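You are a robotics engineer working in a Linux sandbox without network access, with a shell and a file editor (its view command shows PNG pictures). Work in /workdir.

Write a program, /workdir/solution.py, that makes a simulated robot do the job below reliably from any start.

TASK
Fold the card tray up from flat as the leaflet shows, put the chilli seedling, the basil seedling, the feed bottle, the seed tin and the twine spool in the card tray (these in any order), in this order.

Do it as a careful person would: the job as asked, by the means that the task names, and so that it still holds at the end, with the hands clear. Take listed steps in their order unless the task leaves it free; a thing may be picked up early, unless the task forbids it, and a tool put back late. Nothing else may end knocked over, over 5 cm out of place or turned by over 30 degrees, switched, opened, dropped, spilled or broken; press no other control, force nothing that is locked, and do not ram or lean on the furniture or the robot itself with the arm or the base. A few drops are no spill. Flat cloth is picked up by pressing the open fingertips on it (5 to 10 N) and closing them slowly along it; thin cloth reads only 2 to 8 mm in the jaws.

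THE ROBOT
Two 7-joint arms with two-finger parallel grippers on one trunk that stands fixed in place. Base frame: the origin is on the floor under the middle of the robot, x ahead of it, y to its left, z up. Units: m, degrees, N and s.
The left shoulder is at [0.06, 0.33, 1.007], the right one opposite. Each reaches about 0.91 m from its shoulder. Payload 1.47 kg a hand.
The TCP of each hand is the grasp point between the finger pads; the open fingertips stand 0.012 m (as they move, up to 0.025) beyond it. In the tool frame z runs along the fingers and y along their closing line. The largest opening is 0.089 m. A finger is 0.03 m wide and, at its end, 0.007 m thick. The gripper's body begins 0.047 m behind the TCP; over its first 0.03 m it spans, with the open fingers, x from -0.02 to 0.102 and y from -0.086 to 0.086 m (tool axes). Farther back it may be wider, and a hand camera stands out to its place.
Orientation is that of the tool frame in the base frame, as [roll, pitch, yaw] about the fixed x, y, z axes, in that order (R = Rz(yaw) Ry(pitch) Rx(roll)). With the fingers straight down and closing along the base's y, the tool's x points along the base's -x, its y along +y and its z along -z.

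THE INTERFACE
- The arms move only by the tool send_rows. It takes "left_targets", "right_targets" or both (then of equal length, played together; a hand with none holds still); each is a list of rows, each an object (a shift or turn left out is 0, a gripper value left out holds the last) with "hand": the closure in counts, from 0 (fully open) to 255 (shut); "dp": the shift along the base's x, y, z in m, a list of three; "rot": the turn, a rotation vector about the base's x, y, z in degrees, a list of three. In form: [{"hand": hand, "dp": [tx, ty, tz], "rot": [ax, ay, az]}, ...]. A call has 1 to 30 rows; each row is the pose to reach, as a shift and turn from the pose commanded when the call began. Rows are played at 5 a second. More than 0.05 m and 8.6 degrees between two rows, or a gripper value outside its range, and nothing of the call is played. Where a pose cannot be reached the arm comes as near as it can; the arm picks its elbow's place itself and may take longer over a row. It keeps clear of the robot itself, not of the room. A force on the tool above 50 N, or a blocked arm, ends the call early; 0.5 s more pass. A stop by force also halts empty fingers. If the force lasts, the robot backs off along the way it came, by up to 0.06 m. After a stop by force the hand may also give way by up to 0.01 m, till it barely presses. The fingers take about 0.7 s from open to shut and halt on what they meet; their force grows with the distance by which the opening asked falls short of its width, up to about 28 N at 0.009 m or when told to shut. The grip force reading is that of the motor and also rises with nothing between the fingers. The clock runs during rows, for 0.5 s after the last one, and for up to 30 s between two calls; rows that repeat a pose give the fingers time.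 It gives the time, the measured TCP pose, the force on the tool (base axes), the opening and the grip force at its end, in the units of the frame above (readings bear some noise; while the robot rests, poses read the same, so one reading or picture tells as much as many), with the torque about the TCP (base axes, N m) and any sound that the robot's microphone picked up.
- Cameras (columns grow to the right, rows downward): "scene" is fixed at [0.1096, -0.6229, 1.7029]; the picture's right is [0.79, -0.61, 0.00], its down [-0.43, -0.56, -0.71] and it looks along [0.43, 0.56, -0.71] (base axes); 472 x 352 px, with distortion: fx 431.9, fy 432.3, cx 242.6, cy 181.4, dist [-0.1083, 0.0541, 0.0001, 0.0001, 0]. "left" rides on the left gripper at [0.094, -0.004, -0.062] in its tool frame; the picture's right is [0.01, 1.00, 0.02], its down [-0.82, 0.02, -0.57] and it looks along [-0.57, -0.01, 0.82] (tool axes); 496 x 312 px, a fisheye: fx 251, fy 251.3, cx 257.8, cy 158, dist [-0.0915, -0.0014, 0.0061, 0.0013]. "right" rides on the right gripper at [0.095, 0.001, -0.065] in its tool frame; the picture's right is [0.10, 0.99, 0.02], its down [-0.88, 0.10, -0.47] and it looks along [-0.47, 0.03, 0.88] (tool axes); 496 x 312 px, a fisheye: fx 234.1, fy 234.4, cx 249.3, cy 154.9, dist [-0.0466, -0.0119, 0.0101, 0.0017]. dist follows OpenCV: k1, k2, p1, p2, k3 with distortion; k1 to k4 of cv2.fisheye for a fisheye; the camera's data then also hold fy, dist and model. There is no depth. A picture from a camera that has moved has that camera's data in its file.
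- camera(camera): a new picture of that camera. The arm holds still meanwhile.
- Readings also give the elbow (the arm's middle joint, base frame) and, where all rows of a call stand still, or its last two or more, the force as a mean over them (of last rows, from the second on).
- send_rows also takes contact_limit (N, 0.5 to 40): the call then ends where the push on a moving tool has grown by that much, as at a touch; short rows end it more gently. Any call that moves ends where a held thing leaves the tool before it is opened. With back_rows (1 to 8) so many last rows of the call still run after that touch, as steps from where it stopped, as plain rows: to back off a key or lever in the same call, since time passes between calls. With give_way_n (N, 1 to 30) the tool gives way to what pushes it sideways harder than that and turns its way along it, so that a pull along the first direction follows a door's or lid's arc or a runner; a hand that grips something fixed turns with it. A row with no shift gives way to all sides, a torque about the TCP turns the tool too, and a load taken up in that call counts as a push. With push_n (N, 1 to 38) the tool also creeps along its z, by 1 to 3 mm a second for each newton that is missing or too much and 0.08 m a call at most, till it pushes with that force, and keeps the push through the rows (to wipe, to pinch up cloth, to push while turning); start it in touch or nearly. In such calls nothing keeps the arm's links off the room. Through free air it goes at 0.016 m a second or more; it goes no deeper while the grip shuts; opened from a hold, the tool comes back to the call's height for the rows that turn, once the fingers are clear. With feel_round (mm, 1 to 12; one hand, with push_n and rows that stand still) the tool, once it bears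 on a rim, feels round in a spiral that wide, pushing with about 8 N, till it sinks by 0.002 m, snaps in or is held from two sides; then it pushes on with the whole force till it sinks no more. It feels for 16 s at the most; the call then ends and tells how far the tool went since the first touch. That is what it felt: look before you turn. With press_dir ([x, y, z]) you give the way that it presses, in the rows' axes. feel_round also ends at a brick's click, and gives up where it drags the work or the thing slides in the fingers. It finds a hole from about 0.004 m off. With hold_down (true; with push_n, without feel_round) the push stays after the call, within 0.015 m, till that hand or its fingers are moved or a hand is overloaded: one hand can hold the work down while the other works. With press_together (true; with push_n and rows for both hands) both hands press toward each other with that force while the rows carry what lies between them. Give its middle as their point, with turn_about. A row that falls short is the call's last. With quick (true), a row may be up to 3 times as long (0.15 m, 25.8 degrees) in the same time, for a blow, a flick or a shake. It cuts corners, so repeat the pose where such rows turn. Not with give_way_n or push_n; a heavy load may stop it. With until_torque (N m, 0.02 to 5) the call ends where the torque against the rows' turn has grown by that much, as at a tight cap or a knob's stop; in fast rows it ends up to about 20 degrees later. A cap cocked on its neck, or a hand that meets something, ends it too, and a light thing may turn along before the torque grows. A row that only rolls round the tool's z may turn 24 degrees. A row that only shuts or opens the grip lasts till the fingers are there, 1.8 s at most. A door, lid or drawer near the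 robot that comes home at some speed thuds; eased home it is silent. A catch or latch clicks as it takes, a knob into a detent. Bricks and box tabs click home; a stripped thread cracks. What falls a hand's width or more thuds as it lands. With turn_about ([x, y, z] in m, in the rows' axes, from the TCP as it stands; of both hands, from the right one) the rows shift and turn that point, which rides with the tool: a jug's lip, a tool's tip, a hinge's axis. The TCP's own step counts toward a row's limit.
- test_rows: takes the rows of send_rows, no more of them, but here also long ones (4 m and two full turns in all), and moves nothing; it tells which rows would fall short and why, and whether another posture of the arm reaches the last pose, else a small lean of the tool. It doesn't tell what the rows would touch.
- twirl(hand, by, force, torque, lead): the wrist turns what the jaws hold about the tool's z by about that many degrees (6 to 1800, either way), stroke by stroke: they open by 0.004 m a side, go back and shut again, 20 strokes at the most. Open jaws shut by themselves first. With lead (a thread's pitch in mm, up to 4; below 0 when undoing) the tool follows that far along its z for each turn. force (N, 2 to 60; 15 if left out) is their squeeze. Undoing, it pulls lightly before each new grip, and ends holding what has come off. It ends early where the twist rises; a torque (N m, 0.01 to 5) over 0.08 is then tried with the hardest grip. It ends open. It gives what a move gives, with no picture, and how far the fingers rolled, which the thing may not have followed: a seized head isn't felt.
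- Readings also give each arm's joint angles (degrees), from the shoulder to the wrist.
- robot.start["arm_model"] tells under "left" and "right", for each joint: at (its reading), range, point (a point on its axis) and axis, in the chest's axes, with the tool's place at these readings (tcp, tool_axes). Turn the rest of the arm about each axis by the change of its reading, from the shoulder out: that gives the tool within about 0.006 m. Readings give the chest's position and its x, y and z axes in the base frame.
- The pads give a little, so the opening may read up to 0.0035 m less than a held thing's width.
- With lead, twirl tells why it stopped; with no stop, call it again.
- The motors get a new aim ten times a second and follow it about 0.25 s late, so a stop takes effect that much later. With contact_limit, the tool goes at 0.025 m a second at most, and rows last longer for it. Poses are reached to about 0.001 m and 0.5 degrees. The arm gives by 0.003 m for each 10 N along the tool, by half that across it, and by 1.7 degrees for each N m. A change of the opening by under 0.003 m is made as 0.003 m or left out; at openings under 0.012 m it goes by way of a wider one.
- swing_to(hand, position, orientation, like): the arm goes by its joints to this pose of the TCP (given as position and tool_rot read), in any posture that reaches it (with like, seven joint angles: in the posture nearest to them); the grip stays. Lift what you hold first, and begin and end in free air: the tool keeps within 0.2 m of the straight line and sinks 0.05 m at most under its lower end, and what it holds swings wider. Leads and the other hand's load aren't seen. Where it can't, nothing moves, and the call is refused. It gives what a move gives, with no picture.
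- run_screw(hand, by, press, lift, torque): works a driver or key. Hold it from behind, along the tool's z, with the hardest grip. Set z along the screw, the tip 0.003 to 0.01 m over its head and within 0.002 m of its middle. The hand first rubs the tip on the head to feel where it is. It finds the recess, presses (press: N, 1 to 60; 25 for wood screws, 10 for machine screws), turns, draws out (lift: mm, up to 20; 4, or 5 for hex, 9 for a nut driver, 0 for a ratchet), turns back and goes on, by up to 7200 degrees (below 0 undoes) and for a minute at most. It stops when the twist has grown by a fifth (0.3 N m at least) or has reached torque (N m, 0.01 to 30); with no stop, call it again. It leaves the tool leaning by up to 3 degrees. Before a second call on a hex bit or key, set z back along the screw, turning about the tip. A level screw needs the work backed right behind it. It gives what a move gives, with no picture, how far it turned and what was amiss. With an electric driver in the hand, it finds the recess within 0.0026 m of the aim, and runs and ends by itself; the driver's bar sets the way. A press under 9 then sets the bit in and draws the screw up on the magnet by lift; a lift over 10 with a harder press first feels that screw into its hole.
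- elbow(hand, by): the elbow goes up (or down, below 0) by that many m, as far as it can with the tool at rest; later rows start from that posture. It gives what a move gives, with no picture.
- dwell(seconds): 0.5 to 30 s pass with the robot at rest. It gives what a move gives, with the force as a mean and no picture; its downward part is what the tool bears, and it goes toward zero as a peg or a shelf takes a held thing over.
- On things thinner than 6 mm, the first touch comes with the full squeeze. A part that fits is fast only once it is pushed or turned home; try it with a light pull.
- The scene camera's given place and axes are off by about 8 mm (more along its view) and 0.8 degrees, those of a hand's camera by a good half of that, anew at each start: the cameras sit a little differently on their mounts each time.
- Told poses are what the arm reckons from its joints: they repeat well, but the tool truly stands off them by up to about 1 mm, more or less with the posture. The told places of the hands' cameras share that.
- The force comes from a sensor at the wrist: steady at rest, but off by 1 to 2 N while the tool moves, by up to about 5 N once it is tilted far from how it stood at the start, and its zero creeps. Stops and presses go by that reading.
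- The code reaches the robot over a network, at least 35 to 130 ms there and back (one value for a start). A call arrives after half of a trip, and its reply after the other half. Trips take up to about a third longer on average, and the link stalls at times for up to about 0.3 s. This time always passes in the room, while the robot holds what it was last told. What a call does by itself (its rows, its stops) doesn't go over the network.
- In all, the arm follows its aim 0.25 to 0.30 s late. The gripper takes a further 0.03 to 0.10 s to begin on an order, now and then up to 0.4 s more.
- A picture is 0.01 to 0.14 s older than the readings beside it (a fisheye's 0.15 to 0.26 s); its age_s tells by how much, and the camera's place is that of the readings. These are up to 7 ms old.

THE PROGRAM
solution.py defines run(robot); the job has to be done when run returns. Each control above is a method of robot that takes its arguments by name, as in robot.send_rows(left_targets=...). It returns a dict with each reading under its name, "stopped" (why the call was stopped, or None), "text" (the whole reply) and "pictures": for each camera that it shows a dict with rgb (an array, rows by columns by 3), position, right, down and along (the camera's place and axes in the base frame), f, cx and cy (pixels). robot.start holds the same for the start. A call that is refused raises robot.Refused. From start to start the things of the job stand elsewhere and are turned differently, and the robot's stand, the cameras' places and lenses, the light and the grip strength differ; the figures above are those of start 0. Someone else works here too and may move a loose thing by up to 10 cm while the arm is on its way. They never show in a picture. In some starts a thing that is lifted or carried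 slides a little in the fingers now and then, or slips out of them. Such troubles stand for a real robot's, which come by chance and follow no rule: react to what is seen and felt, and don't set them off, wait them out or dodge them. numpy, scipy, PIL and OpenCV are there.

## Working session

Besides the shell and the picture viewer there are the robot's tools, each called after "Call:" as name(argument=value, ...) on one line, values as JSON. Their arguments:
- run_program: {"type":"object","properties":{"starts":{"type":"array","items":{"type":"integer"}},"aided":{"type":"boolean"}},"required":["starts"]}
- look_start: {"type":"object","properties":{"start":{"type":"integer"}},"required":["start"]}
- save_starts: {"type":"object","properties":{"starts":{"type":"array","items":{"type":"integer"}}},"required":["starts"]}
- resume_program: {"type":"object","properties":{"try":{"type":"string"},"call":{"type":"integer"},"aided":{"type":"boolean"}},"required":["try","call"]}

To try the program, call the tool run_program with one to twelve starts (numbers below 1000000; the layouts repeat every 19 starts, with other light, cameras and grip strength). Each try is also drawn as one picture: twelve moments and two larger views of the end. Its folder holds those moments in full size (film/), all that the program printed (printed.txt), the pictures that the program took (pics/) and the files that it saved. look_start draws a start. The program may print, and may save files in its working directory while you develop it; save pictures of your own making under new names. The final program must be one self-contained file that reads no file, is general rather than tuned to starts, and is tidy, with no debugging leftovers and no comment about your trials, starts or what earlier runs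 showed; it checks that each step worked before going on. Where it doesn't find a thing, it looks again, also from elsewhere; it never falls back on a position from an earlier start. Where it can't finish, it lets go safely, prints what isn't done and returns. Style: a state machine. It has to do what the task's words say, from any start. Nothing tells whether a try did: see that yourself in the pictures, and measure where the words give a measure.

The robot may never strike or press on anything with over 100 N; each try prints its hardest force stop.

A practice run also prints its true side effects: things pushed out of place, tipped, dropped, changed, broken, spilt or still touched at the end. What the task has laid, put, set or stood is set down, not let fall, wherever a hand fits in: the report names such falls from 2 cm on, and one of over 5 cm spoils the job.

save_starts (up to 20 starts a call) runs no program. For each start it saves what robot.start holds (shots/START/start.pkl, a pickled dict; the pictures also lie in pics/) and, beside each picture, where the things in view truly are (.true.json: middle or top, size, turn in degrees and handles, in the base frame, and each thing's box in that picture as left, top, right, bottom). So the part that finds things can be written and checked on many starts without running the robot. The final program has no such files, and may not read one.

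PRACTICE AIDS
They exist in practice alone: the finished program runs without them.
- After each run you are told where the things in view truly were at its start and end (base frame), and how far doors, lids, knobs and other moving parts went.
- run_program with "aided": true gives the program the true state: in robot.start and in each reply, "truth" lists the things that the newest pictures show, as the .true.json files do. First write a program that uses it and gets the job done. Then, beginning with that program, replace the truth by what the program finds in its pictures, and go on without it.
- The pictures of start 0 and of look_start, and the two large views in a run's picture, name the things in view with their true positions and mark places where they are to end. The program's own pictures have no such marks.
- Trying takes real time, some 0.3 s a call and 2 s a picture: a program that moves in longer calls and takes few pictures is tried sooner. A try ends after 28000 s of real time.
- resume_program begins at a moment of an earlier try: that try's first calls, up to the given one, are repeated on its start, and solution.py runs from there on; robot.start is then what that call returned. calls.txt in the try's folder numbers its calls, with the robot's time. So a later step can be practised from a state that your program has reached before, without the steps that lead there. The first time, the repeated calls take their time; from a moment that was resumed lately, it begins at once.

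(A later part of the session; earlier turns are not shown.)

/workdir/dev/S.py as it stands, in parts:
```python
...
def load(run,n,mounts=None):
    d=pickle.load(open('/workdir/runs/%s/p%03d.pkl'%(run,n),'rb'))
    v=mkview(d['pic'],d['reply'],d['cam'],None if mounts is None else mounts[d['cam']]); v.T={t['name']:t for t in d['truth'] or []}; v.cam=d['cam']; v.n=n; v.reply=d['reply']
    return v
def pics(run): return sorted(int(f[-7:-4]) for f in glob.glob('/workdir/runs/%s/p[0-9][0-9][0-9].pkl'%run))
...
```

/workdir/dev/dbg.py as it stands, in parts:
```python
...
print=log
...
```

Call:
run_program(starts=[190,191,192,194,195,196,198,200], aided=true)

```text
start 190: the program ran to its end; ended at 4710 s after 2268 calls; force stops 0; side effects: basil seedling was let fall 5 cm into its place; picture: runs/069_start190/film.png
truly, at the start (base frame, m): card tray middle [0.674, 0.213, 0.742], turned -115.0 degrees; chilli seedling middle [0.533, -0.104, 0.788], turned -71.0 degrees; card tray inside top [0.677, 0.211, 0.743], turned -115.0 degrees; basil seedling middle [0.546, -0.194, 0.788], turned -173.0 degrees; feed bottle middle [0.67, -0.108, 0.787], turned 93.0 degrees; seed tin middle [0.594, -0.126, 0.768], turned -28.0 degrees; twine spool middle [0.62, -0.2, 0.774], turned 152.0 degrees; card tray right front ear middle [0.532, 0.122, 0.742], turned to 0.0 degrees (shut 90.0, open 0.0); card tray front wall middle [0.59, 0.251, 0.742], turned to 0.0 degrees (shut 90.0, open 0.0); card tray right outer wall middle [0.614, 0.082, 0.742], turned to 0.0 degrees (shut 90.0, open 0.0); card tray right wall top middle [0.601, 0.054, 0.742], turned to 0.0 degrees (shut 90.0, open 0.0); card tray right inner wall middle [0.588, 0.026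, 0.742], turned to 0.0 degrees (shut 90.0, open 0.0); card tray left front ear middle [0.65, 0.379, 0.742], turned to 0.0 degrees (shut 90.0, open 0.0); seed cloth middle [0.708, -0.395, 0.765], its own corners [[0.617, -0.352, 0.754], [0.682, -0.398, 0.741], [0.794, -0.435, 0.741], [0.711, -0.354, 0.779]], 14% lying open
truly, at the end (base frame, m): card tray middle [0.561, 0.12, 0.742], turned -106.0 degrees; chilli seedling middle [0.571, 0.04, 0.82], turned -25.0 degrees; card tray inside top [0.565, 0.119, 0.743], turned -106.0 degrees; basil seedling middle [0.592, 0.066, 0.835], turned 174.0 degrees; feed bottle middle [0.608, 0.165, 0.782], turned 91.0 degrees; seed tin middle [0.515, 0.075, 0.764], turned -27.0 degrees; parts board middle [0.589, -0.152, 0.744], turned -93.0 degrees; card tray right wall top middle [0.53, 0.011, 0.797], turned to 86.5 degrees (shut 90.0, open 0.0); card tray right outer wall middle [0.529, 0.008, 0.77], turned to 89.5 degrees (shut 90.0, open 0.0); card tray right inner wall middle [0.531, 0.015, 0.77], turned to 92.8 degrees (shut 90.0, open 0.0); card tray left wall top middle [0.593, 0.228, 0.797], turned to 87.5 degrees (shut 90.0, open 0.0); card tray left outer wall middle [0.594, 0.232, 0.77], turned to 89.5 degrees (shut 90.0, open 0.0); card tray left inner wall middle [0.592, 0.225, 0.77], turned to 91.7 degrees (shut 90.0, open 0.0); seed cloth middle [0.708, -0.395, 0.765], its own corners [[0.617, -0.352, 0.754], [0.682, -0.398, 0.741], [0.794, -0.435, 0.741], [0.711, -0.354, 0.779]], 14% lying open; card tray front wall middle [0.499, 0.138, 0.77], turned to 89.4 degrees (shut 90.0, open 0.0); card tray back wall middle [0.624, 0.102, 0.77], turned to 89.4 degrees (shut 90.0, open 0.0)
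truly, parts that move: card tray right front ear turns from 90 (shut) to 0 (open) degrees: 0 at the start, -71.3 to 171.3 on the way, 89.6 at the end; card tray front wall turns from 90 (shut) to 0 (open) degrees: 0 at the start, 0 to 158.8 on the way, 89.4 at the end; card tray right outer wall turns from 90 (shut) to 0 (open) degrees: 0 at the start, 0 to 90.5 on the way, 89.5 at the end; card tray right wall top turns from 90 (shut) to 0 (open) degrees: 0 at the start, 0 to 98.7 on the way, 86.5 at the end; card tray right inner wall turns from 90 (shut) to 0 (open) degrees: 0 at the start, -3.8 to 109.6 on the way, 92.8 at the end; card tray left front ear turns from 90 (shut) to 0 (open) degrees: 0 at the start, -71.3 to 172 on the way, 89.6 at the end; card tray left outer wall turns from 90 (shut) to 0 (open) degrees: 0 at the start, 0 to 89.9 on the way, 89.5 at the end; card tray left wall top turns from 90 (shut) to 0 (open) degrees: 0 at the start, -0.1 to 98.6 on the way, 87.5 at the end

start 191: the program ran to its end; ended at 2742 s after 1278 calls; force stops 0; side effects: none; picture: runs/069_start191/film.png
truly, at the start (base frame, m): card tray middle [0.554, 0.18, 0.74], turned -68.0 degrees; chilli seedling middle [0.469, -0.092, 0.785], turned 103.0 degrees; card tray inside top [0.558, 0.182, 0.741], turned -68.0 degrees; basil seedling middle [0.483, -0.175, 0.785], turned 5.0 degrees; feed bottle middle [0.627, -0.139, 0.787], turned -99.0 degrees; seed tin middle [0.551, -0.114, 0.767], turned 89.0 degrees; twine spool middle [0.555, -0.198, 0.772], turned -76.0 degrees; card tray left front ear middle [0.414, 0.272, 0.74], turned to 0.0 degrees (shut 90.0, open 0.0); card tray left outer wall middle [0.505, 0.305, 0.74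], turned to 0.0 degrees (shut 90.0, open 0.0); card tray front wall middle [0.463, 0.144, 0.74], turned to 0.0 degrees (shut 90.0, open 0.0); card tray left wall top middle [0.494, 0.332, 0.74], turned to 0.0 degrees (shut 90.0, open 0.0); card tray left inner wall middle [0.483, 0.359, 0.74], turned to 0.0 degrees (shut 90.0, open 0.0); parts board middle [0.527, -0.145, 0.743], turned -106.0 degrees; card tray left back ear middle [0.593, 0.343, 0.74], turned to 0.0 degrees (shut 90.0, open 0.0); card tray back wall middle [0.645, 0.216, 0.74], turned to 0.0 degrees (shut 90.0, open 0.0); card tray right front ear middle [0.514, 0.018, 0.74], turned to 0.0 degrees (shut 90.0, open 0.0)
truly, at the end (base frame, m): card tray middle [0.51, 0.099, 0.74], turned -101.0 degrees; chilli seedling middle [0.558, 0.14, 0.779], turned 113.0 degrees; card tray inside top [0.514, 0.098, 0.741], turned -101.0 degrees; basil seedling middle [0.477, 0.135, 0.759], turned -11.0 degrees; feed bottle middle [0.531, 0.094, 0.781], turned -171.0 degrees; seed tin middle [0.539, 0.044, 0.761], turned 68.0 degrees; twine spool middle [0.463, 0.059, 0.766], turned -7.0 degrees; parts board middle [0.527, -0.145, 0.743], turned -106.0 degrees; card tray right wall top middle [0.489, -0.005, 0.792], turned to 88.6 degrees (shut 90.0, open 0.0); card tray right outer wall middle [0.489, -0.008, 0.766], turned to 89.4 degrees (shut 90.0, open 0.0); card tray right inner wall middle [0.49, -0.001, 0.766], turned to 90.6 degrees (shut 90.0, open 0.0); card tray left wall top middle [0.53, 0.202, 0.792], turned to 88.8 degrees (shut 90.0, open 0.0); card tray left outer wall middle [0.53, 0.205, 0.766], turned to 89.4 degrees (shut 90.0, open 0.0); card tray left inner wall middle [0.529, 0.198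, 0.766], turned to 90.4 degrees (shut 90.0, open 0.0); seed cloth middle [0.673, -0.396, 0.763], its own corners [[0.581, -0.354, 0.752], [0.646, -0.398, 0.739], [0.759, -0.434, 0.739], [0.675, -0.355, 0.777]], 14% lying open; card tray front wall middle [0.439, 0.112, 0.766], turned to 89.4 degrees (shut 90.0, open 0.0)
truly, parts that move: card tray left front ear turns from 90 (shut) to 0 (open) degrees: 0 at the start, -74.6 to 172 on the way, 89.6 at the end; card tray left outer wall turns from 90 (shut) to 0 (open) degrees: 0 at the start, 0 to 90.2 on the way, 89.4 at the end; card tray front wall turns from 90 (shut) to 0 (open) degrees: 0 at the start, 0 to 159.6 on the way, 89.4 at the end; card tray left wall top turns from 90 (shut) to 0 (open) degrees: 0 at the start, -0.1 to 99.1 on the way, 88.8 at the end; card tray left inner wall turns from 90 (shut) to 0 (open) degrees: 0 at the start, -3.3 to 109.6 on the way, 90.4 at the end; card tray left back ear turns from 90 (shut) to 0 (open) degrees: 0 at the start, -67.5 to 172 on the way, 89.6 at the end; card tray back wall turns from 90 (shut) to 0 (open) degrees: 0 at the start, 0 to 157.7 on the way, 89.4 at the end; card tray right front ear turns from 90 (shut) to 0 (open) degrees: 0 at the start, -74.6 to 168 on the way, 89.6 at the end

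start 192: the program ran to its end; ended at 2527 s after 1223 calls; force stops 0; side effects: order seed was dropped, not set down; seed tin was let fall 10 cm into its place; picture: runs/069_start192/film.png
truly, at the start (base frame, m): card tray middle [0.44, 0.212, 0.735], turned -54.0 degrees; chilli seedling middle [0.353, -0.123, 0.778], turned -8.0 degrees; card tray inside top [0.444, 0.214, 0.736], turned -54.0 degrees; basil seedling middle [0.399, -0.187, 0.778], turned -19.0 degrees; feed bottle middle [0.503, -0.123, 0.777], turned 19.0 degrees; seed tin middle [0.438, -0.13, 0.761], turned -41.0 degrees; twine spool middle [0.485, -0.197, 0.765], turned -76.0 degrees; parts board middle [0.432, -0.153, 0.737], turned -93.0 degrees; card tray right front ear middle [0.443, 0.047, 0.735], turned to 0.0 degrees (shut 90.0, open 0.0); card tray front wall middle [0.363, 0.156, 0.735], turned to 0.0 degrees (shut 90.0, open 0.0); card tray back wall middle [0.518, 0.268, 0.735], turned to 0.0 degrees (shut 90.0, open 0.0); card tray left outer wall middle [0.36, 0.323, 0.735], turned to 0.0 degrees (shut 90.0, open 0.0); card tray right inner wall middle [0.558, 0.049, 0.735], turned to 0.0 degrees (shut 90.0, open 0.0); card tray left front ear middle [0.285, 0.266, 0.735], turned to 0.0 degrees (shut 90.0, open 0.0); card tray right wall top middle [0.54, 0.075, 0.735], turned to 0.0 degrees (shut 90.0, open 0.0); card tray left wall top middle [0.341, 0.349, 0.735], turned to 0.0 degrees (shut 90.0, open 0.0)
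truly, at the end (base frame, m): card tray middle [0.432, 0.082, 0.735], turned -91.0 degrees; chilli seedling middle [0.466, 0.129, 0.773], turned -11.0 degrees; card tray inside top [0.436, 0.082, 0.736], turned -91.0 degrees; basil seedling middle [0.401, 0.131, 0.773], turned -21.0 degrees; feed bottle middle [0.395, 0.035, 0.771], turned -82.0 degrees; seed tin middle [0.404, -0.053, 0.752], turned -6.0 degrees; twine spool middle [0.466, 0.032, 0.76], turned -97.0 degrees; parts board middle [0.432, -0.152, 0.737], turned -93.0 degrees; card tray right wall top middle [0.431, -0.023, 0.792], turned to 88.7 degrees (shut 90.0, open 0.0); card tray right outer wall middle [0.431, -0.027, 0.764], turned to 89.5 degrees (shut 90.0, open 0.0); card tray right inner wall middle [0.431, -0.019, 0.764], turned to 90.6 degrees (shut 90.0, open 0.0); seed cloth middle [0.627, -0.365, 0.758], its own corners [[0.529, -0.341, 0.747], [0.602, -0.373, 0.734], [0.719, -0.387, 0.734], [0.622, -0.324, 0.771]], 14% lying open; card tray left wall top middle [0.434, 0.187, 0.792], turned to 87.9 degrees (shut 90.0, open 0.0); card tray left outer wall middle [0.434, 0.191, 0.764], turned to 89.5 degrees (shut 90.0, open 0.0); card tray left inner wall middle [0.434, 0.183, 0.764], turned to 91.4 degrees (shut 90.0, open 0.0); card tray front wall middle [0.365, 0.083, 0.764], turned to 89.4 degrees (shut 90.0, open 0.0)
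truly, parts that move: card tray right front ear turns from 90 (shut) to 0 (open) degrees: 0 at the start, -74.9 to 171.2 on the way, 89.6 at the end; card tray front wall turns from 90 (shut) to 0 (open) degrees: 0 at the start, 0 to 159.9 on the way, 89.4 at the end; card tray back wall turns from 90 (shut) to 0 (open) degrees: 0 at the start, 0 to 159.5 on the way, 89.4 at the end; card tray left outer wall turns from 90 (shut) to 0 (open) degrees: 0 at the start, 0 to 89.9 on the way, 89.5 at the end; card tray right inner wall turns from 90 (shut) to 0 (open) degrees: 0 at the start, -4.2 to 109.3 on the way, 90.6 at the end; card tray left front ear turns from 90 (shut) to 0 (open) degrees: 0 at the start, -74.9 to 172 on the way, 89.6 at the end; card tray right wall top turns from 90 (shut) to 0 (open) degrees: 0 at the start, 0 to 98.5 on the way, 88.7 at the end; card tray left wall top turns from 90 (shut) to 0 (open) degrees: 0 at the start, 0 to 98.5 on the way, 87.9 at the end

start 194: the program ran to its end; ended at 1694 s after 866 calls; force stops 0; side effects: order chilli was dropped, not set down; chilli seedling was let fall 7 cm into its place; picture: runs/069_start194/film.png
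truly, at the start (base frame, m): card tray middle [0.411, 0.266, 0.74], turned -101.0 degrees; chilli seedling middle [0.387, -0.046, 0.787], turned 64.0 degrees; card tray inside top [0.414, 0.265, 0.741], turned -101.0 degrees; basil seedling middle [0.396, -0.137, 0.787], turned -162.0 degrees; feed bottle middle [0.545, -0.084, 0.784], turned -9.0 degrees; seed tin middle [0.463, -0.075, 0.768], turned 158.0 degrees; twine spool middle [0.493, -0.156, 0.769], turned -109.0 degrees; parts board middle [0.449, -0.099, 0.742], turned -103.0 degrees; card tray right inner wall middle [0.375, 0.077, 0.74], turned to -0.0 degrees (shut 90.0, open 0.0); card tray right back ear middle [0.469, 0.119, 0.74], turned to -0.0 degrees (shut 90.0, open 0.0); card tray right wall top middle [0.38, 0.105, 0.74], turned to -0.0 degrees (shut 90.0, open 0.0); card tray right outer wall middle [0.385, 0.133, 0.74], turned to 0.0 degrees (shut 90.0, open 0.0); card tray front wall middle [0.326, 0.282, 0.74], turned to -0.0 degrees (shut 90.0, open 0.0); card tray back wall middle [0.496, 0.249, 0.74], turned to -0.0 degrees (shut 90.0, open 0.0); card tray right front ear middle [0.303, 0.151, 0.74], turned to 0.0 degrees (shut 90.0, open 0.0); seed cloth middle [0.659, -0.299, 0.762], its own corners [[0.559, -0.289, 0.752], [0.635, -0.31, 0.739], [0.753, -0.308, 0.739], [0.648, -0.26, 0.776]], 14% lying open
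truly, at the end (base frame, m): card tray middle [0.425, 0.154, 0.74], turned -89.0 degrees; chilli seedling middle [0.387, 0.072, 0.782], turned 57.0 degrees; card tray inside top [0.428, 0.154, 0.741], turned -89.0 degrees; basil seedling middle [0.452, 0.204, 0.782], turned -116.0 degrees; feed bottle middle [0.545, -0.084, 0.784], turned -9.0 degrees; seed tin middle [0.453, 0.105, 0.763], turned 149.0 degrees; twine spool middle [0.402, 0.12, 0.763], turned -124.0 degrees; parts board middle [0.449, -0.099, 0.742], turned -103.0 degrees; card tray left wall top middle [0.423, 0.26, 0.791], turned to 88.5 degrees (shut 90.0, open 0.0); card tray left outer wall middle [0.423, 0.263, 0.765], turned to 89.4 degrees (shut 90.0, open 0.0); card tray left inner wall middle [0.423, 0.256, 0.766], turned to 90.7 degrees (shut 90.0, open 0.0); card tray right wall top middle [0.427, 0.048, 0.791], turned to 88.4 degrees (shut 90.0, open 0.0); seed cloth middle [0.659, -0.299, 0.762], its own corners [[0.559, -0.289, 0.752], [0.635, -0.31, 0.739], [0.753, -0.308, 0.739], [0.648, -0.26, 0.776]], 14% lying open; card tray right outer wall middle [0.427, 0.044, 0.765], turned to 89.4 degrees (shut 90.0, open 0.0); card tray right inner wall middle [0.427, 0.052, 0.766], turned to 90.8 degrees (shut 90.0, open 0.0); card tray back wall middle [0.485, 0.155, 0.765], turned to 89.4 degrees (shut 90.0, open 0.0)
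truly, parts that move: card tray right inner wall turns from 90 (shut) to 0 (open) degrees: -0 at the start, -4.7 to 109.3 on the way, 90.8 at the end; card tray right back ear turns from 90 (shut) to 0 (open) degrees: -0 at the start, -70.9 to 169.1 on the way, 89.5 at the end; card tray right wall top turns from 90 (shut) to 0 (open) degrees: -0 at the start, -0 to 98.9 on the way, 88.4 at the end; card tray right outer wall turns from 90 (shut) to 0 (open) degrees: 0 at the start, 0 to 90.4 on the way, 89.4 at the end; card tray front wall turns from 90 (shut) to 0 (open) degrees: -0 at the start, -0 to 159.6 on the way, 89.6 at the end; card tray back wall turns from 90 (shut) to 0 (open) degrees: -0 at the start, -0 to 158.5 on the way, 89.4 at the end; card tray right front ear turns from 90 (shut) to 0 (open) degrees: 0 at the start, -74.6 to 171.3 on the way, 89.5 at the end; card tray left outer wall turns from 90 (shut) to 0 (open) degrees: 0 at the start, 0 to 90.1 on the way, 89.4 at the end

start 195: the program ran to its end; ended at 1656 s after 830 calls; force stops 1, the hardest at 50 N; side effects: order feed was dropped, not set down; feed bottle was let fall 11 cm into its place; picture: runs/069_start195/film.png
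truly, at the start (base frame, m): card tray middle [0.66, 0.167, 0.737], turned -101.0 degrees; chilli seedling middle [0.426, -0.117, 0.784], turned 152.0 degrees; card tray inside top [0.664, 0.166, 0.739], turned -101.0 degrees; basil seedling middle [0.448, -0.182, 0.784], turned -86.0 degrees; feed bottle middle [0.591, -0.119, 0.784], turned 26.0 degrees; seed tin middle [0.519, -0.107, 0.764], turned 78.0 degrees; twine spool middle [0.553, -0.185, 0.769], turned -135.0 degrees; parts board middle [0.501, -0.144, 0.74], turned -94.0 degrees; seed cloth middle [0.641, -0.407, 0.76], its own corners [[0.55, -0.364, 0.75], [0.615, -0.409, 0.737], [0.726, -0.447, 0.737], [0.644, -0.366, 0.774]], 14% lying open; card tray right front ear middle [0.543, 0.045, 0.737], turned to 0.0 degrees (shut 90.0, open 0.0); card tray front wall middle [0.567, 0.184, 0.737], turned to 0.0 degrees (shut 90.0, open 0.0); card tray right outer wall middle [0.634, 0.027, 0.737], turned to 0.0 degrees (shut 90.0, open 0.0); card tray right inner wall middle [0.623, -0.032, 0.737], turned to 0.0 degrees (shut 90.0, open 0.0); card tray right wall top middle [0.629, -0.003, 0.737], turned to 0.0 degrees (shut 90.0, open 0.0); card tray left front ear middle [0.595, 0.323, 0.737], turned to 0.0 degrees (shut 90.0, open 0.0); card tray left outer wall middle [0.686, 0.306, 0.737], turned to 0.0 degrees (shut 90.0, open 0.0)
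truly, at the end (base frame, m): card tray middle [0.493, 0.107, 0.737], turned -102.0 degrees; chilli seedling middle [0.538, 0.155, 0.779], turned -175.0 degrees; card tray inside top [0.497, 0.107, 0.739], turned -102.0 degrees; basil seedling middle [0.469, 0.169, 0.779], turned -69.0 degrees; feed bottle middle [0.489, 0.114, 0.77], turned 30.0 degrees; seed tin middle [0.516, 0.048, 0.759], turned 71.0 degrees; twine spool middle [0.449, 0.062, 0.764], turned -147.0 degrees; parts board middle [0.501, -0.144, 0.74], turned -94.0 degrees; card tray right wall top middle [0.471, -0.002, 0.791], turned to 88.8 degrees (shut 90.0, open 0.0); card tray right outer wall middle [0.47, -0.005, 0.764], turned to 89.5 degrees (shut 90.0, open 0.0); card tray right inner wall middle [0.471, 0.002, 0.765], turned to 90.5 degrees (shut 90.0, open 0.0); card tray left wall top middle [0.516, 0.217, 0.791], turned to 89.2 degrees (shut 90.0, open 0.0); card tray left outer wall middle [0.517, 0.22, 0.764], turned to 89.5 degrees (shut 90.0, open 0.0); card tray left inner wall middle [0.515, 0.213, 0.765], turned to 90.0 degrees (shut 90.0, open 0.0); seed cloth middle [0.641, -0.407, 0.76], its own corners [[0.55, -0.364, 0.75], [0.615, -0.409, 0.737], [0.726, -0.447, 0.737], [0.644, -0.366, 0.774]], 14% lying open; card tray front wall middle [0.427, 0.121, 0.764], turned to 89.4 degrees (shut 90.0, open 0.0)
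truly, parts that move: card tray right front ear turns from 90 (shut) to 0 (open) degrees: 0 at the start, -72 to 170.7 on the way, 89.6 at the end; card tray front wall turns from 90 (shut) to 0 (open) degrees: 0 at the start, 0 to 159 on the way, 89.4 at the end; card tray right outer wall turns from 90 (shut) to 0 (open) degrees: 0 at the start, 0 to 90.5 on the way, 89.5 at the end; card tray right inner wall turns from 90 (shut) to 0 (open) degrees: 0 at the start, -4.4 to 109 on the way, 90.5 at the end; card tray right wall top turns from 90 (shut) to 0 (open) degrees: 0 at the start, 0 to 99.4 on the way, 88.8 at the end; card tray left front ear turns from 90 (shut) to 0 (open) degrees: 0 at the start, -72 to 172 on the way, 89.6 at the end; card tray left outer wall turns from 90 (shut) to 0 (open) degrees: 0 at the start, 0 to 90.5 on the way, 89.5 at the end; card tray left wall top turns from 90 (shut) to 0 (open) degrees: 0 at the start, 0 to 99.3 on the way, 89.2 at the end

start 196: the program ran to its end; ended at 3072 s after 1338 calls; force stops 0; side effects: order twine was dropped, not set down; order feed was dropped, not set down; order seed was dropped, not set down; feed bottle was let fall 12 cm into its place; twine spool was let fall 11 cm into its place; picture: runs/069_start196/film.png
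truly, at the start (base frame, m): card tray middle [0.51, 0.192, 0.739], turned -52.0 degrees; chilli seedling middle [0.461, -0.132, 0.783], turned -114.0 degrees; card tray inside top [0.513, 0.194, 0.741], turned -52.0 degrees; basil seedling middle [0.499, -0.217, 0.783], turned -3.0 degrees; feed bottle middle [0.634, -0.126, 0.786], turned 82.0 degrees; seed tin middle [0.552, -0.135, 0.766], turned -23.0 degrees; twine spool middle [0.603, -0.198, 0.769], turned -117.0 degrees; card tray front wall middle [0.434, 0.133, 0.739], turned to 0.0 degrees (shut 90.0, open 0.0); parts board middle [0.543, -0.175, 0.742], turned -86.0 degrees; card tray left front ear middle [0.347, 0.247, 0.739], turned to 0.0 degrees (shut 90.0, open 0.0); card tray left outer wall middle [0.421, 0.306, 0.739], turned to 0.0 degrees (shut 90.0, open 0.0); card tray left wall top middle [0.401, 0.331, 0.739], turned to 0.0 degrees (shut 90.0, open 0.0); card tray back wall middle [0.586, 0.251, 0.739], turned to 0.0 degrees (shut 90.0, open 0.0); card tray right front ear middle [0.524, 0.02, 0.739], turned to 0.0 degrees (shut 90.0, open 0.0); card tray left inner wall middle [0.383, 0.355, 0.739], turned to 0.0 degrees (shut 90.0, open 0.0); card tray right outer wall middle [0.599, 0.077, 0.739], turned to 0.0 degrees (shut 90.0, open 0.0)
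truly, at the end (base frame, m): card tray middle [0.428, 0.06, 0.739], turned -72.0 degrees; chilli seedling middle [0.375, 0.102, 0.779], turned -95.0 degrees; card tray inside top [0.432, 0.061, 0.741], turned -72.0 degrees; basil seedling middle [0.444, 0.125, 0.779], turned -51.0 degrees; feed bottle middle [0.615, -0.034, 0.755], turned -16.0 degrees; seed tin middle [0.402, -0.011, 0.76], turned -166.0 degrees; twine spool middle [0.494, -0.011, 0.759], turned -80.0 degrees; card tray right wall top middle [0.464, -0.049, 0.795], turned to 89.6 degrees (shut 90.0, open 0.0); parts board middle [0.543, -0.175, 0.742], turned -86.0 degrees; card tray right outer wall middle [0.465, -0.052, 0.767], turned to 89.5 degrees (shut 90.0, open 0.0); card tray right inner wall middle [0.463, -0.045, 0.768], turned to 89.7 degrees (shut 90.0, open 0.0); card tray front wall middle [0.363, 0.038, 0.767], turned to 89.4 degrees (shut 90.0, open 0.0); card tray left wall top middle [0.392, 0.168, 0.795], turned to 87.4 degrees (shut 90.0, open 0.0); card tray left outer wall middle [0.391, 0.171, 0.767], turned to 89.5 degrees (shut 90.0, open 0.0); card tray back wall middle [0.493, 0.081, 0.767], turned to 89.4 degrees (shut 90.0, open 0.0); card tray left inner wall middle [0.393, 0.165, 0.768], turned to 91.9 degrees (shut 90.0, open 0.0)
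truly, parts that move: card tray front wall turns from 90 (shut) to 0 (open) degrees: 0 at the start, 0 to 160.6 on the way, 89.4 at the end; card tray left front ear turns from 90 (shut) to 0 (open) degrees: 0 at the start, -77 to 172 on the way, 89.6 at the end; card tray left outer wall turns from 90 (shut) to 0 (open) degrees: 0 at the start, 0 to 90.4 on the way, 89.5 at the end; card tray left wall top turns from 90 (shut) to 0 (open) degrees: 0 at the start, -0.1 to 98.6 on the way, 87.4 at the end; card tray back wall turns from 90 (shut) to 0 (open) degrees: 0 at the start, 0 to 159.3 on the way, 89.4 at the end; card tray right front ear turns from 90 (shut) to 0 (open) degrees: 0 at the start, -77 to 172 on the way, 89.6 at the end; card tray left inner wall turns from 90 (shut) to 0 (open) degrees: 0 at the start, -4.2 to 109.5 on the way, 91.9 at the end; card tray right outer wall turns from 90 (shut) to 0 (open) degrees: 0 at the start, 0 to 90 on the way, 89.5 at the end

start 198: the program ran to its end; ended at 1310 s after 617 calls; force stops 1, the hardest at 50 N; side effects: order chilli broken; order seed was dropped, not set down; seed tin was let fall 11 cm into its place; picture: runs/069_start198/film.png
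truly, at the start (base frame, m): card tray middle [0.506, 0.206, 0.735], turned -90.0 degrees; chilli seedling middle [0.479, -0.139, 0.779], turned 141.0 degrees; card tray inside top [0.51, 0.206, 0.737], turned -90.0 degrees; basil seedling middle [0.512, -0.209, 0.779], turned 135.0 degrees; feed bottle middle [0.617, -0.101, 0.781], turned -22.0 degrees; seed tin middle [0.547, -0.115, 0.762], turned 144.0 degrees; twine spool middle [0.586, -0.198, 0.765], turned -144.0 degrees; parts board middle [0.548, -0.161, 0.738], turned -81.0 degrees; card tray front wall middle [0.405, 0.205, 0.735], turned to 0.0 degrees (shut 90.0, open 0.0); card tray left outer wall middle [0.505, 0.34, 0.735], turned to 0.0 degrees (shut 90.0, open 0.0); card tray left front ear middle [0.405, 0.34, 0.735], turned to 0.0 degrees (shut 90.0, open 0.0); card tray left wall top middle [0.505, 0.371, 0.735], turned to 0.0 degrees (shut 90.0, open 0.0); card tray back wall middle [0.607, 0.207, 0.735], turned to 0.0 degrees (shut 90.0, open 0.0); card tray left inner wall middle [0.504, 0.402, 0.735], turned to 0.0 degrees (shut 90.0, open 0.0); card tray left back ear middle [0.604, 0.341, 0.735], turned to 0.0 degrees (shut 90.0, open 0.0); card tray right outer wall middle [0.507, 0.073, 0.735], turned to 0.0 degrees (shut 90.0, open 0.0)
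truly, at the end (base frame, m): card tray middle [0.447, 0.049, 0.735], turned -86.0 degrees; chilli seedling middle [0.475, -0.149, 0.773], turned 144.0 degrees; card tray inside top [0.451, 0.049, 0.737], turned -86.0 degrees; basil seedling middle [0.511, -0.209, 0.779], turned 135.0 degrees; feed bottle middle [0.617, -0.102, 0.781], turned -22.0 degrees; seed tin middle [0.504, -0.012, 0.756], turned 133.0 degrees; twine spool middle [0.586, -0.198, 0.765], turned -144.0 degrees; card tray right wall top middle [0.453, -0.054, 0.791], turned to 89.1 degrees (shut 90.0, open 0.0); card tray right outer wall middle [0.453, -0.057, 0.763], turned to 89.5 degrees (shut 90.0, open 0.0); card tray right inner wall middle [0.453, -0.05, 0.764], turned to 90.2 degrees (shut 90.0, open 0.0); parts board middle [0.548, -0.161, 0.738], turned -81.0 degrees; card tray front wall middle [0.374, 0.044, 0.763], turned to 89.4 degrees (shut 90.0, open 0.0); card tray back wall middle [0.52, 0.053, 0.763], turned to 89.4 degrees (shut 90.0, open 0.0); card tray left wall top middle [0.44, 0.151, 0.791], turned to 87.5 degrees (shut 90.0, open 0.0); card tray left outer wall middle [0.44, 0.154, 0.763], turned to 89.5 degrees (shut 90.0, open 0.0); card tray left inner wall middle [0.441, 0.147, 0.764], turned to 91.8 degrees (shut 90.0, open 0.0)
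truly, parts that move: card tray front wall turns from 90 (shut) to 0 (open) degrees: 0 at the start, 0 to 159.9 on the way, 89.4 at the end; card tray left outer wall turns from 90 (shut) to 0 (open) degrees: 0 at the start, 0 to 89.9 on the way, 89.5 at the end; card tray left front ear turns from 90 (shut) to 0 (open) degrees: 0 at the start, -75.2 to 172 on the way, 89.6 at the end; card tray left wall top turns from 90 (shut) to 0 (open) degrees: 0 at the start, 0 to 98.5 on the way, 87.5 at the end; card tray back wall turns from 90 (shut) to 0 (open) degrees: 0 at the start, 0 to 159.5 on the way, 89.4 at the end; card tray left inner wall turns from 90 (shut) to 0 (open) degrees: 0 at the start, -3 to 108.5 on the way, 91.8 at the end; card tray left back ear turns from 90 (shut) to 0 (open) degrees: 0 at the start, -73.5 to 172 on the way, 89.6 at the end; card tray right outer wall turns from 90 (shut) to 0 (open) degrees: 0 at the start, 0 to 90.5 on the way, 89.5 at the end

start 200: the program ran to its end; ended at 3912 s after 1830 calls; force stops 0; side effects: order twine on the floor; order feed was dropped, not set down; feed bottle was let fall 10 cm into its place; picture: runs/069_start200/film.png
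truly, at the start (base frame, m): card tray middle [0.405, 0.165, 0.741], turned -84.0 degrees; chilli seedling middle [0.342, -0.158, 0.783], turned -104.0 degrees; card tray inside top [0.409, 0.165, 0.743], turned -84.0 degrees; basil seedling middle [0.407, -0.219, 0.783], turned -70.0 degrees; feed bottle middle [0.479, -0.102, 0.785], turned 145.0 degrees; seed tin middle [0.433, -0.132, 0.769], turned -50.0 degrees; twine spool middle [0.489, -0.196, 0.773], turned -172.0 degrees; parts board middle [0.425, -0.165, 0.744], turned -76.0 degrees; card tray right inner wall middle [0.428, -0.042, 0.741], turned to 0.0 degrees (shut 90.0, open 0.0); card tray back wall middle [0.501, 0.176, 0.741], turned to 0.0 degrees (shut 90.0, open 0.0); card tray right wall top middle [0.425, -0.012, 0.741], turned to 0.0 degrees (shut 90.0, open 0.0); card tray front wall middle [0.308, 0.154, 0.741], turned to 0.0 degrees (shut 90.0, open 0.0); card tray right outer wall middle [0.421, 0.018, 0.741], turned to 0.0 degrees (shut 90.0, open 0.0); card tray left outer wall middle [0.388, 0.311, 0.741], turned to 0.0 degrees (shut 90.0, open 0.0); card tray right front ear middle [0.326, 0.008, 0.741], turned to 0.0 degrees (shut 90.0, open 0.0); card tray left back ear middle [0.483, 0.322, 0.741], turned to 0.0 degrees (shut 90.0, open 0.0)
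truly, at the end (base frame, m): card tray middle [0.431, 0.096, 0.741], turned -90.0 degrees; chilli seedling middle [0.466, 0.156, 0.778], turned -114.0 degrees; card tray inside top [0.436, 0.096, 0.743], turned -90.0 degrees; basil seedling middle [0.418, 0.154, 0.771], turned -27.0 degrees; feed bottle middle [0.397, 0.036, 0.78], turned -123.0 degrees; seed tin middle [0.467, 0.037, 0.764], turned -89.0 degrees; parts board middle [0.425, -0.165, 0.744], turned -76.0 degrees; card tray right wall top middle [0.432, -0.021, 0.797], turned to 87.7 degrees (shut 90.0, open 0.0); card tray right outer wall middle [0.432, -0.024, 0.769], turned to 89.5 degrees (shut 90.0, open 0.0); card tray right inner wall middle [0.432, -0.017, 0.77], turned to 91.5 degrees (shut 90.0, open 0.0); card tray left wall top middle [0.431, 0.212, 0.797], turned to 87.5 degrees (shut 90.0, open 0.0); card tray left outer wall middle [0.431, 0.215, 0.769], turned to 89.5 degrees (shut 90.0, open 0.0); seed cloth middle [0.623, -0.379, 0.762], its own corners [[0.526, -0.355, 0.752], [0.599, -0.387, 0.741], [0.716, -0.401, 0.741], [0.616, -0.337, 0.769]], 14% lying open; card tray left inner wall middle [0.431, 0.208, 0.77], turned to 91.8 degrees (shut 90.0, open 0.0); card tray front wall middle [0.361, 0.095, 0.769], turned to 89.4 degrees (shut 90.0, open 0.0); card tray back wall middle [0.501, 0.096, 0.769], turned to 89.4 degrees (shut 90.0, open 0.0)
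truly, parts that move: card tray right inner wall turns from 90 (shut) to 0 (open) degrees: 0 at the start, -5 to 109.5 on the way, 91.5 at the end; card tray back wall turns from 90 (shut) to 0 (open) degrees: 0 at the start, 0 to 159.1 on the way, 89.4 at the end; card tray right wall top turns from 90 (shut) to 0 (open) degrees: 0 at the start, 0 to 99 on the way, 87.7 at the end; card tray front wall turns from 90 (shut) to 0 (open) degrees: 0 at the start, 0 to 160.5 on the way, 89.4 at the end; card tray right outer wall turns from 90 (shut) to 0 (open) degrees: 0 at the start, 0 to 90.5 on the way, 89.5 at the end; card tray left outer wall turns from 90 (shut) to 0 (open) degrees: 0 at the start, 0 to 89.9 on the way, 89.5 at the end; card tray right front ear turns from 90 (shut) to 0 (open) degrees: 0 at the start, -77.2 to 171.9 on the way, 89.6 at the end; card tray left back ear turns from 90 (shut) to 0 (open) degrees: 0 at the start, -72.8 to 172 on the way, 89.6 at the end
```

```bash
cd /workdir; for d in runs/069_*; do echo "== $d"; grep -E "DROP|END|While|stand_up|Gave|Not done|Error" $d/log.txt | grep -v ": dropped" | sed -E 's/ e-?[0-9].*//' | cut -c1-150 | uniq -c | cut -c6-; done
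```

```text
== runs/069_start190
 1 DROP seedling [('chilli', [38.0, -223.0, 48.0], 0), ('basil ', [45.0, -53.0, 95.0], 0)]
 1 DROP seedling [('chilli', [32.0, -75.0, 80.0], 43), ('basil ', [45.0, -44.0, 95.0], 0)]
 1 While picking a thing up: the seedling does not seem to be where it was
 1 While picking a thing up: the fingers met something on their way down to the seedling
 1 While picking a thing up: the seedling is not in the jaws
 1 While finding the things: not all five things are to be seen
 1 While picking a thing up: the fingers met something on their way down to the seedling
 1 While finding the things: not all five things are to be seen
 1 While picking a thing up: the seedling is not in the jaws
 1 While finding the things: not all five things are to be seen
 1 While picking a thing up: the seedling is not in the jaws
 1 Gave up while finding the things.
 1 Not done: seedling: 1 of 2 seen standing in the tray.
 1 Not done: twine spool: 0 of 1 seen standing in the tray.
 1 END [('chilli', [32.0, -74.0, 80.0], 42), ('basil ', [45.0, -43.0, 95.0], 0)]
== runs/069_start191
 1 DROP twine spool [('twine ', [57.0, -210.0, 34.0], 0)]
 1 DROP seedling [('chilli', [38.0, 50.0, 41.0], 0), ('basil ', [66.0, -131.0, 18.0], 90)]
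 1 While putting a thing in the tray: the feed bottle is not in the jaws
 1 [916] 1900s stand_up(4,)
 1 DROP feed bottle [('basil ', [-40.0, 29.0, 21.0], 90), ('feed b', [8.0, -388.0, 18.0], 90)]
 1 [1107] 2367s stand_up(4,)
 1 Not done: seedling: 1 of 2 seen standing in the tray.
 1 END [('basil ', [-40.0, 29.0, 21.0], 90)]
== runs/069_start192
 1 DROP seed tin [('seed t', [-22.0, -130.0, 19.0], 89)]
 1 DROP feed bottle [('feed b', [39.0, -140.0, 35.0], 0), ('seed t', [-22.0, -133.0, 19.0], 89)]
 8 While finding the things: not all five things are to be seen
 1 Gave up while finding the things.
 1 Not done: seed tin: 0 of 1 seen standing in the tray.
 1 END [('seed t', [-25.0, -136.0, 19.0], 89)]
== runs/069_start194
 1 DROP twine spool [('twine ', [47.0, -263.0, 31.0], 0)]
 1 DROP seedling [('chilli', [-39.0, -82.0, 44.0], 0), ('basil ', [27.0, 49.0, 44.0], 0)]
 7 While picking a thing up: the fingers met something on their way down to the seedling
 1 Gave up while finding the things.
 1 Not done: feed bottle: 0 of 1 seen standing in the tray.
 1 END [('feed b', [116.0, -240.0, 46.0], 0)]
== runs/069_start195
 1 While rolling an inner wall in: the right arm's move was stopped by a hard push
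 1 DROP seed tin [('seed t', [78.0, -212.0, 28.0], 0)]
 1 DROP seedling [('chilli', [-21.0, -234.0, 48.0], 0), ('basil ', [18.0, -250.0, 48.0], 0)]
 1 DROP feed bottle [('feed b', [-6.0, 5.0, 34.0], 67)]
 1 Not done: feed bottle: 0 of 1 seen standing in the tray.
 1 END [('feed b', [-5.0, 5.0, 34.0], 67)]
== runs/069_start196
 1 DROP seed tin [('seed t', [21.0, -56.0, 23.0], 89)]
 1 While picking a thing up: the twine spool is not in the jaws
 1 DROP twine spool [('seed t', [-47.0, -59.0, 23.0], 89), ('twine ', [40.0, -87.0, 22.0], 90)]
 1 While picking a thing up: the fingers met something on their way down to the twine spool
 1 DROP feed bottle [('feed b', [147.0, -148.0, 18.0], 90), ('seed t', [-47.0, -58.0, 23.0], 89), ('twine ', [40.0, -87.0, 22.0], 90)]
 1 While picking a thing up: the fingers met something on their way down to the twine spool
 1 While picking a thing up: the fingers met something on their way down to the seed tin
 1 While picking a thing up: the fingers met something on their way down to the twine spool
 1 While picking a thing up: the fingers met something on their way down to the seed tin
 2 While picking a thing up: the fingers met something on their way down to the twine spool
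 1 Gave up while finding the things.
 1 Not done: seed tin: 0 of 1 seen standing in the tray.
 1 Not done: feed bottle: 0 of 1 seen standing in the tray.
 1 Not done: twine spool: 0 of 1 seen standing in the tray.
 1 END [('feed b', [150.0, -147.0, 18.0], 90), ('seed t', [-45.0, -59.0, 23.0], 89), ('twine ', [42.0, -88.0, 22.0], 90)]
== runs/069_start198
 1 While rolling an inner wall in: the right arm's move was stopped by a hard push
 1 DROP seed tin [('seed t', [53.0, -69.0, 22.0], 0)]
 7 While picking a thing up: the fingers met something on their way down to the seed tin
 1 Gave up while finding the things.
 1 Not done: feed bottle: 0 of 1 seen standing in the tray.
 1 Not done: seedling: 0 of 2 seen standing in the tray.
 1 Not done: twine spool: 0 of 1 seen standing in the tray.
 1 END [('chilli', [15.0, -202.0, 39.0], 1), ('basil ', [47.0, -264.0, 45.0], 0), ('feed b', [160.0, -165.0, 47.0], 0), ('twine ', [122.0, -258.0, 31.0],
== runs/069_start200
 1 DROP twine spool [('twine ', [6.0, -215.0, 26.0], 90)]
 1 DROP seedling [('chilli', [35.0, 59.0, 39.0], 0), ('basil ', [-30.0, -185.0, 17.0], 90), ('twine ', [80.0, -599.0, -722.0], 90)]
 1 DROP feed bottle [('basil ', [-13.0, 58.0, 32.0], 68), ('feed b', [-28.0, -75.0, 41.0], 0), ('twine ', [80.0, -600.0, -722.0], 90)]
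 7 While finding the things: not all five things are to be seen
 1 While picking a thing up: the fingers met something on their way down to the twine spool
 1 Gave up while finding the things.
 1 Not done: twine spool: 0 of 1 seen standing in the tray.
 1 END [('basil ', [-13.0, 58.0, 32.0], 68), ('twine ', [80.0, -600.0, -722.0], 90)]
```

```bash
cd /workdir; cat > dev/t36.py <<'EOF'
from t14 import *
run,name=sys.argv[1:3]; last=None
for n in pics(run):
    T={t['name']:t for t in pickle.load(open('/workdir/runs/%s/p%03d.pkl'%(run,n),'rb'))['truth'] or []}
    if name in T:
        if T[name]['centre']!=last: print(n,'(prev %s)'%globals().get('pn'),T[name]['centre'],T[name].get('tilt'),T[name].get('size'))
        last=T[name]['centre']; pn=n
EOF
python3 dev/t36.py 069_start198 'chilli seedling'; cut -c1-170 runs/069_start198/log.txt | head -48
```

```text
5 (prev None) [0.479, -0.139, 0.779] 0 [0.035, 0.036, 0.074]
305 (prev 292) [0.475, -0.149, 0.773] 1 [0.035, 0.036, 0.074]
[0] 13s find_blank() e2.2,7.3,-0.3 s1.00
[5] 63s measure() e-0.4,-0.5,0.4 LWh [0.2104 0.1454 0.0558] [0.211, 0.145] mat [0.325  0.0979 0.7343] 9 s1.00
[33] 77s find_things(None,) tin0.85 tle0.73 ing0.54 ool0.54 ing0.45
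[42] 107s slide((0.14,0.28),) e-0.2,-0.4,0.4 at [0.4668 0.1576] 0 s1.00
[52] 140s swivel() e0.0,-1.2,-0.1 at [0.456  0.1568] 7 s1.00
[67] 161s hold(-1,-1) e0.2,-0.4,-0.1 s1.00
[77] 194s lift_wall(-1,) e0.5,0.3,0.4 fw=36 s1.00
[95] 214s crease_wall(-1,) e1.7,-0.0,0.7 fw=81 rfe=-35(-41) lfe=-40 s0.83
[103] 235s hold(-1,1) e-0.2,-0.7,0.3 s0.98
[114] 268s lift_wall(1,) e-0.0,-0.9,0.4 bw=36 s0.98
[132] 290s crease_wall(1,) e-1.2,-0.8,0.3 bw=81 rbe=-35 lbe=-40 s0.89
[140] 310s hold(-1,0) e0.5,-0.3,-0.2 s0.95
[150] 325s fold_ear(-1,1) e-0.1,0.3,-0.4 lfe=95 s0.95
[157] 339s fold_ear(1,1) e0.2,1.0,0.5 lbe=95 s0.89
[164] 362s hold(1,0) e0.0,0.1,0.3 rfe=-40 rbe=-40 s0.96
[174] 377s fold_ear(-1,-1) e-2.4,-0.7,1.1 rfe=95 s0.97
[181] 392s fold_ear(1,-1) e-2.3,-1.4,1.1 bw=75 rbe=90 s0.92
[188] 407s square_wall(-1,-1) e-1.4,-1.1,0.9 fw=87 s0.97
[195] 422s square_wall(1,-1) e0.1,-1.2,0.4 bw=87 s0.97
[201] 451s slide((0.11,0.355),) e-0.5,-0.4,0.4 at [0.4355 0.2286] 6 s0.90
[213] 472s hold(1,0) e-1.2,-1.7,0.5 s0.93
[222] 506s lift_flap(-1,) e-0.7,-1.5,0.3 rwt=16 rbe=95 s0.98
[240] 521s raise_end(-1,) e-0.2,-1.5,0.4 row=41(85) s0.95
  [251] right ['stopped in row 5 (left hand): the force on the tool passed its limit at 50 N (the readings are from after the stop); the commanded pose is now the measure
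[247] 533s roll_end(-1,) e-0.2,-1.5,0.4 rwt=18(98) riw=2(38) s0.95
While rolling an inner wall in: the right arm's move was stopped by a hard push
[255] 560s find_tray() e0.1,0.0,0.6 row=52 rwt=44(54) riw=30(20) s0.97
[263] 582s slide((0.14,0.28),) e0.0,-0.7,0.2 at [0.46   0.1583] 6 s0.95
[272] 601s hold(1,0) e-0.5,-0.7,0.2 rwt=51 riw=23 s0.99
[280] 615s square_wall(-1,-1) e0.2,-0.7,0.1 rwt=46(54) riw=29(20) s0.98
[286] 630s square_wall(1,-1) e0.3,-0.7,0.0 s0.98
[292] 658s roll_end(-1,) e0.3,-0.8,-0.1 row=90 rwt=88(79) riw=92(100) s0.96
  [307] right ['heard: click, click', "stopped in row 8 (right hand): the force on the tool changed by as much as was asked; the commanded pose now lies on the row's line
[305] 670s lock_end(-1,) e0.8,-0.3,0.0 rwt=88 riw=92 s0.96
[313] 695s hold(-1,0) e-0.5,0.9,-0.0 s0.92
[322] 727s lift_flap(1,) e0.4,0.6,0.5 lwt=11(17) s0.91
[340] 743s raise_end(1,) e-0.4,0.6,0.2 low=40 lwt=19 s0.95
[347] 771s roll_end(1,) e0.5,-0.4,0.9 low=90 lwt=88(79) liw=92(100) s0.91
  [362] left ['heard: click, click', "stopped in row 7 (left hand): the force on the tool changed by as much as was asked; the commanded pose now lies on the row's line, 
[360] 782s lock_end(1,) e0.5,0.1,1.0 lwt=88 liw=92 s0.95
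[368] 809s slide((0.1,0.195),) e-0.0,0.1,-0.1 at [0.439  0.0691] 7 s0.97
[378] 828s find_things(0,) tin0.85 tle0.74 ool0.53 ing0.47 ing0.42
[389] 875s pick(0,) seed tin w0.0368 17.6N
  [423] right ['heard: thud']
DROP seed tin [('seed t', [53.0, -69.0, 22.0], 0)]
[422] 880s put(0,) 
While putting a thing in the tray: dropped
[428] 896s find_tray() e0.3,-0.3,0.1 s0.95
```

```bash
cd /workdir; sed -n '/def raise_end/,$p' src/50_fold.py; dev/fl 069_start198 293 304 's/\| .*t0//' | cut -c1-150;  dev/fl 069_start198 248 251 's/\| .*t0//'| cut -c1-150
```

```text
    def raise_end(self, end):
        """Pinch the lifted inner wall and draw the end wall upright by it."""
        arm, h = self.rig.arm(end), self.tray["height"]
        outer, inner, depth = h + 0.0015, h + 0.0045, 0.024

        def grip(wall, flap, lean, width):
            return self.lengthwise(end, depth * sind(lean) - outer * cosd(wall) - inner * cosd(flap) - CARD / 2,
                                   outer * sind(wall) + inner * sind(flap) - depth * cosd(lean), lean, width)

        arm.travel(*self.lengthwise(end, -outer - inner, 0.006, 30, 0.05), self.clearance())
        arm.follow([grip(3, 32, 30, 0.045), grip(8, 45, 30, 0.035), grip(14, 55, 30, 0.02), grip(18, 60, 30, 0),
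                    (None, None, None)], step=0.007)
        if not 0.001 < arm.read("width") < 0.007:
            raise Trouble("the jaws missed the inner wall")
        arm.follow([grip(a, max(a, 60), 90 - max(a, 60), 0) for a in range(24, 91, 6)])
        arm.follow([self.lengthwise(end, -0.055, 0.1, 0, 0.05), self.lengthwise(end, -0.055, 0.14, 0, 0.05)], step=0.01)

    def crease_top(self, end):
        """Push an end that has sprung open upright again, and press the narrow strip on its top level."""
        arm, h = self.rig.arm(end), self.tray["height"]
        arc = [self.lengthwise(end, -(h + 0.005) * cosd(a) - FINGER_END, CARD / 2 + (h + 0.005) * sind(a), 0, 0)
               for a in range(22, 93, 10)]
        arm.travel(*arc[0], self.clearance())
        arm.follow(arc, step=0.006)
        for force in (12, 24, 33):
            arm.go(self.lengthwise(end, 0.003, h + 0.001, 0, 0)[0] + arm.give(-force * Z), step=0.003)
        self.rig.call("dwell", seconds=6)
        arm.relax()
        arm.follow(arc[::-1], step=0.006)

    def roll_end(self, end, recrease):
        """Wipe the inner wall over the ears and down inside."""
        arm, h = self.rig.arm(end), self.tray["height"]

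        def outer(u, z, lean, width):
            return self.lengthwise(end, u, z, lean, width)

        def inner(u, z, lean, width):
            return outer(u - width * cosd(lean), z - width * sind(lean), lean, width)

        if self.tray["top", end] + self.tray["inner", end] < 50:
            arm.travel(*inner(-0.11, 0.055, 0, 0), self.clearance())
            arm.follow([inner(-0.055, 0.065, 15, 0), inner(-0.025, h + 0.018, 25, 0)], step=0.01)
            wipe = [inner(0.018 * sind(a) - 0.002, h + 0.002 + 0.018 * cosd(a), 25, 0.024) for a in range(0, 111, 22)]
        else:
            if recrease:
                self.crease_top(end)
            arm.travel(*outer(-0.1, 0.014, 40, 0.07), self.clearance())
            arm.follow([outer(-0.06, 0.018, 40, 0.07), outer(-0.002, h - 0.015, 40, 0.07)], step=0.008)
            wipe = [outer(-0.002, h - 0.012, 40, 0.03)]
        arm.follow(wipe + [outer(-0.002, h - 0.02, 12, 0.024), outer(-0.002, h - 0.028, 0, 0.024)], step=0.004)
        # The fingers come up before they open: a loaded fingertip would stick to the card and buckle.
        arm.follow([outer(-0.003, h - 0.006, 0, width) for width in (0.024, 0.042)], step=0.004)
        self.pinch_end(end)

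    def pinch_end(self, end):
        """From astride an end, squeeze its two walls together until the tabs stand over their slots.

        The tray jerks as the tabs snap past the floor, so the other hand stops pressing first.
        """
        arm, h = self.rig.arm(end), self.tray["height"]
        arm.go(*self.lengthwise(end, -0.003, 0.011, 0, 0.042), step=0.004)
        for _ in range(3):
            self.rig.arm(-end).relax()
            arm.follow([self.lengthwise(end, -0.002, 0.011, 0, 0.026), self.lengthwise(end, -0.002, 0.016, 0, 0.01)], step=0.004)
            arm.go(width=0)
            thickness = arm.read("width")
            arm.go(width=0.03, step=0.015)
            if thickness < TOP_STRIP + CARD + 0.0003:
                break
        arm.go(*self.lengthwise(end, -0.012, h + 0.03, 0, 0.03), step=0.015)

    def lock_end(self, end, pinch):
        """Press on an end wall's top to drive its tabs home."""
        arm, h = self.rig.arm(end), self.tray["height"]
        if pinch:
            arm.travel(*self.lengthwise(end, -0.005, h + 0.01, 0, 0.042), self.clearance())
            self.pinch_end(end)
        arm.travel(*self.lengthwise(end, 0.005, h + 0.014, 0, 0), self.clearance())
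        arm.touch_down(0.02)
        for force in (12, 23):
            arm.go(arm.tip() + arm.give(-force * Z), step=0.003)
        arm.relax()


293 right t=633.6 p[ 0.4839 -0.0175  0.7819] F[1.2, 1.1, 19.5] w0.0705 g0.5 q[ 12  22  14 125  60  35 -32]  
294 right t=637.1 p[0.4689 0.0781 0.7973] F[0.1, -1.9, -1.5] w0.0705 g1.4 q[ 19  26  18 118  62  31 -25]  
295 right t=641.3 p[0.4713 0.0651 0.7658] F[-1.1, -0.3, 5.8] w0.0248 g2.2 q[ 51  32  -8 104   6  44  33]  
296 right t=644.1 p[0.4694 0.0713 0.7851] F[0.1, -1.3, 1.2] w0.0424 g0.2 q[ 51  31  -8 103   6  47  34]  
297 right t=646.8 p[0.4688 0.072  0.7461] F[0.2, 0.7, 1.4] w0.0424 g0.8 q[ 51  35  -7 104   7  42  34]  
298 left t=648.0 p[0.4553 0.2014 0.7405] F[-1.1, -0.8, 3.4] w0.0 g21.3 q[  6  12   8 144  28  23  86]  
299 right t=650.5 p[0.4709 0.0583 0.7503] F[-0.8, 1.9, -1.3] w0.0148 g15.0 q[ 50  33  -7 106   7  42  33] | bw=88 fw=87 lbe=94 lfe=94 rbe=90 rfe=90 ri
300 right t=651.9 p[0.4711 0.056  0.7489] F[0.7, -2.5, -2.5] w0.0096 g26.2 q[ 50  33  -8 105   6  42  34] | bw=88 fw=87 lbe=94 lfe=94 rbe=90 rfe=90 ri
301 right t=654.2 p[0.4715 0.0569 0.7506] F[0.1, -0.5, 0.6] w0.0304 g0.1 q[ 50  33  -8 105   6  42  33]  
302 right t=656.0 p[0.4707 0.0571 0.8202] F[0.2, -0.5, 0.3] w0.0304 g0.0 q[ 50  26  -8 104   5  51  34]  
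303 right t=657.4 p[0.486  0.0211 0.9147] F[0.0, -0.9, 0.8] w0.0888 g0.1 q[ 47  18  -9 101   4  61  28]  
304 dwell right t=658.5 p[0.4863 0.0212 0.9148] F[0.2, -0.5, 0.3] w0.0888 g0.0 q[ 47  18  -9 101   4  61  28]  
248 right t=523.5 p[0.4609 0.0142 0.79  ] F[0.6, 0.0, 0.4] w0.0 g22.6 q[ 33  23   8 114  -4  44  37]  
249 right t=526.1 p[0.4512 0.0983 0.8087] F[0.3, -1.0, -0.5] w0.0 g22.8 q[ 20  24  24 117  24  28  15]  
250 right t=531.2 p[0.4475 0.1364 0.767 ] F[0.6, 0.4, 6.2] w0.0248 g1.8 q[47 38  4 94 -3 48 46]  
251 right t=532.6 p[0.4464 0.135  0.7737] F[0.2, -0.7, 3.9] w0.0248 g1.8 q[47 37  4 94 -3 49 46]  ['stopped in row 5 (left hand): the force on the too
```

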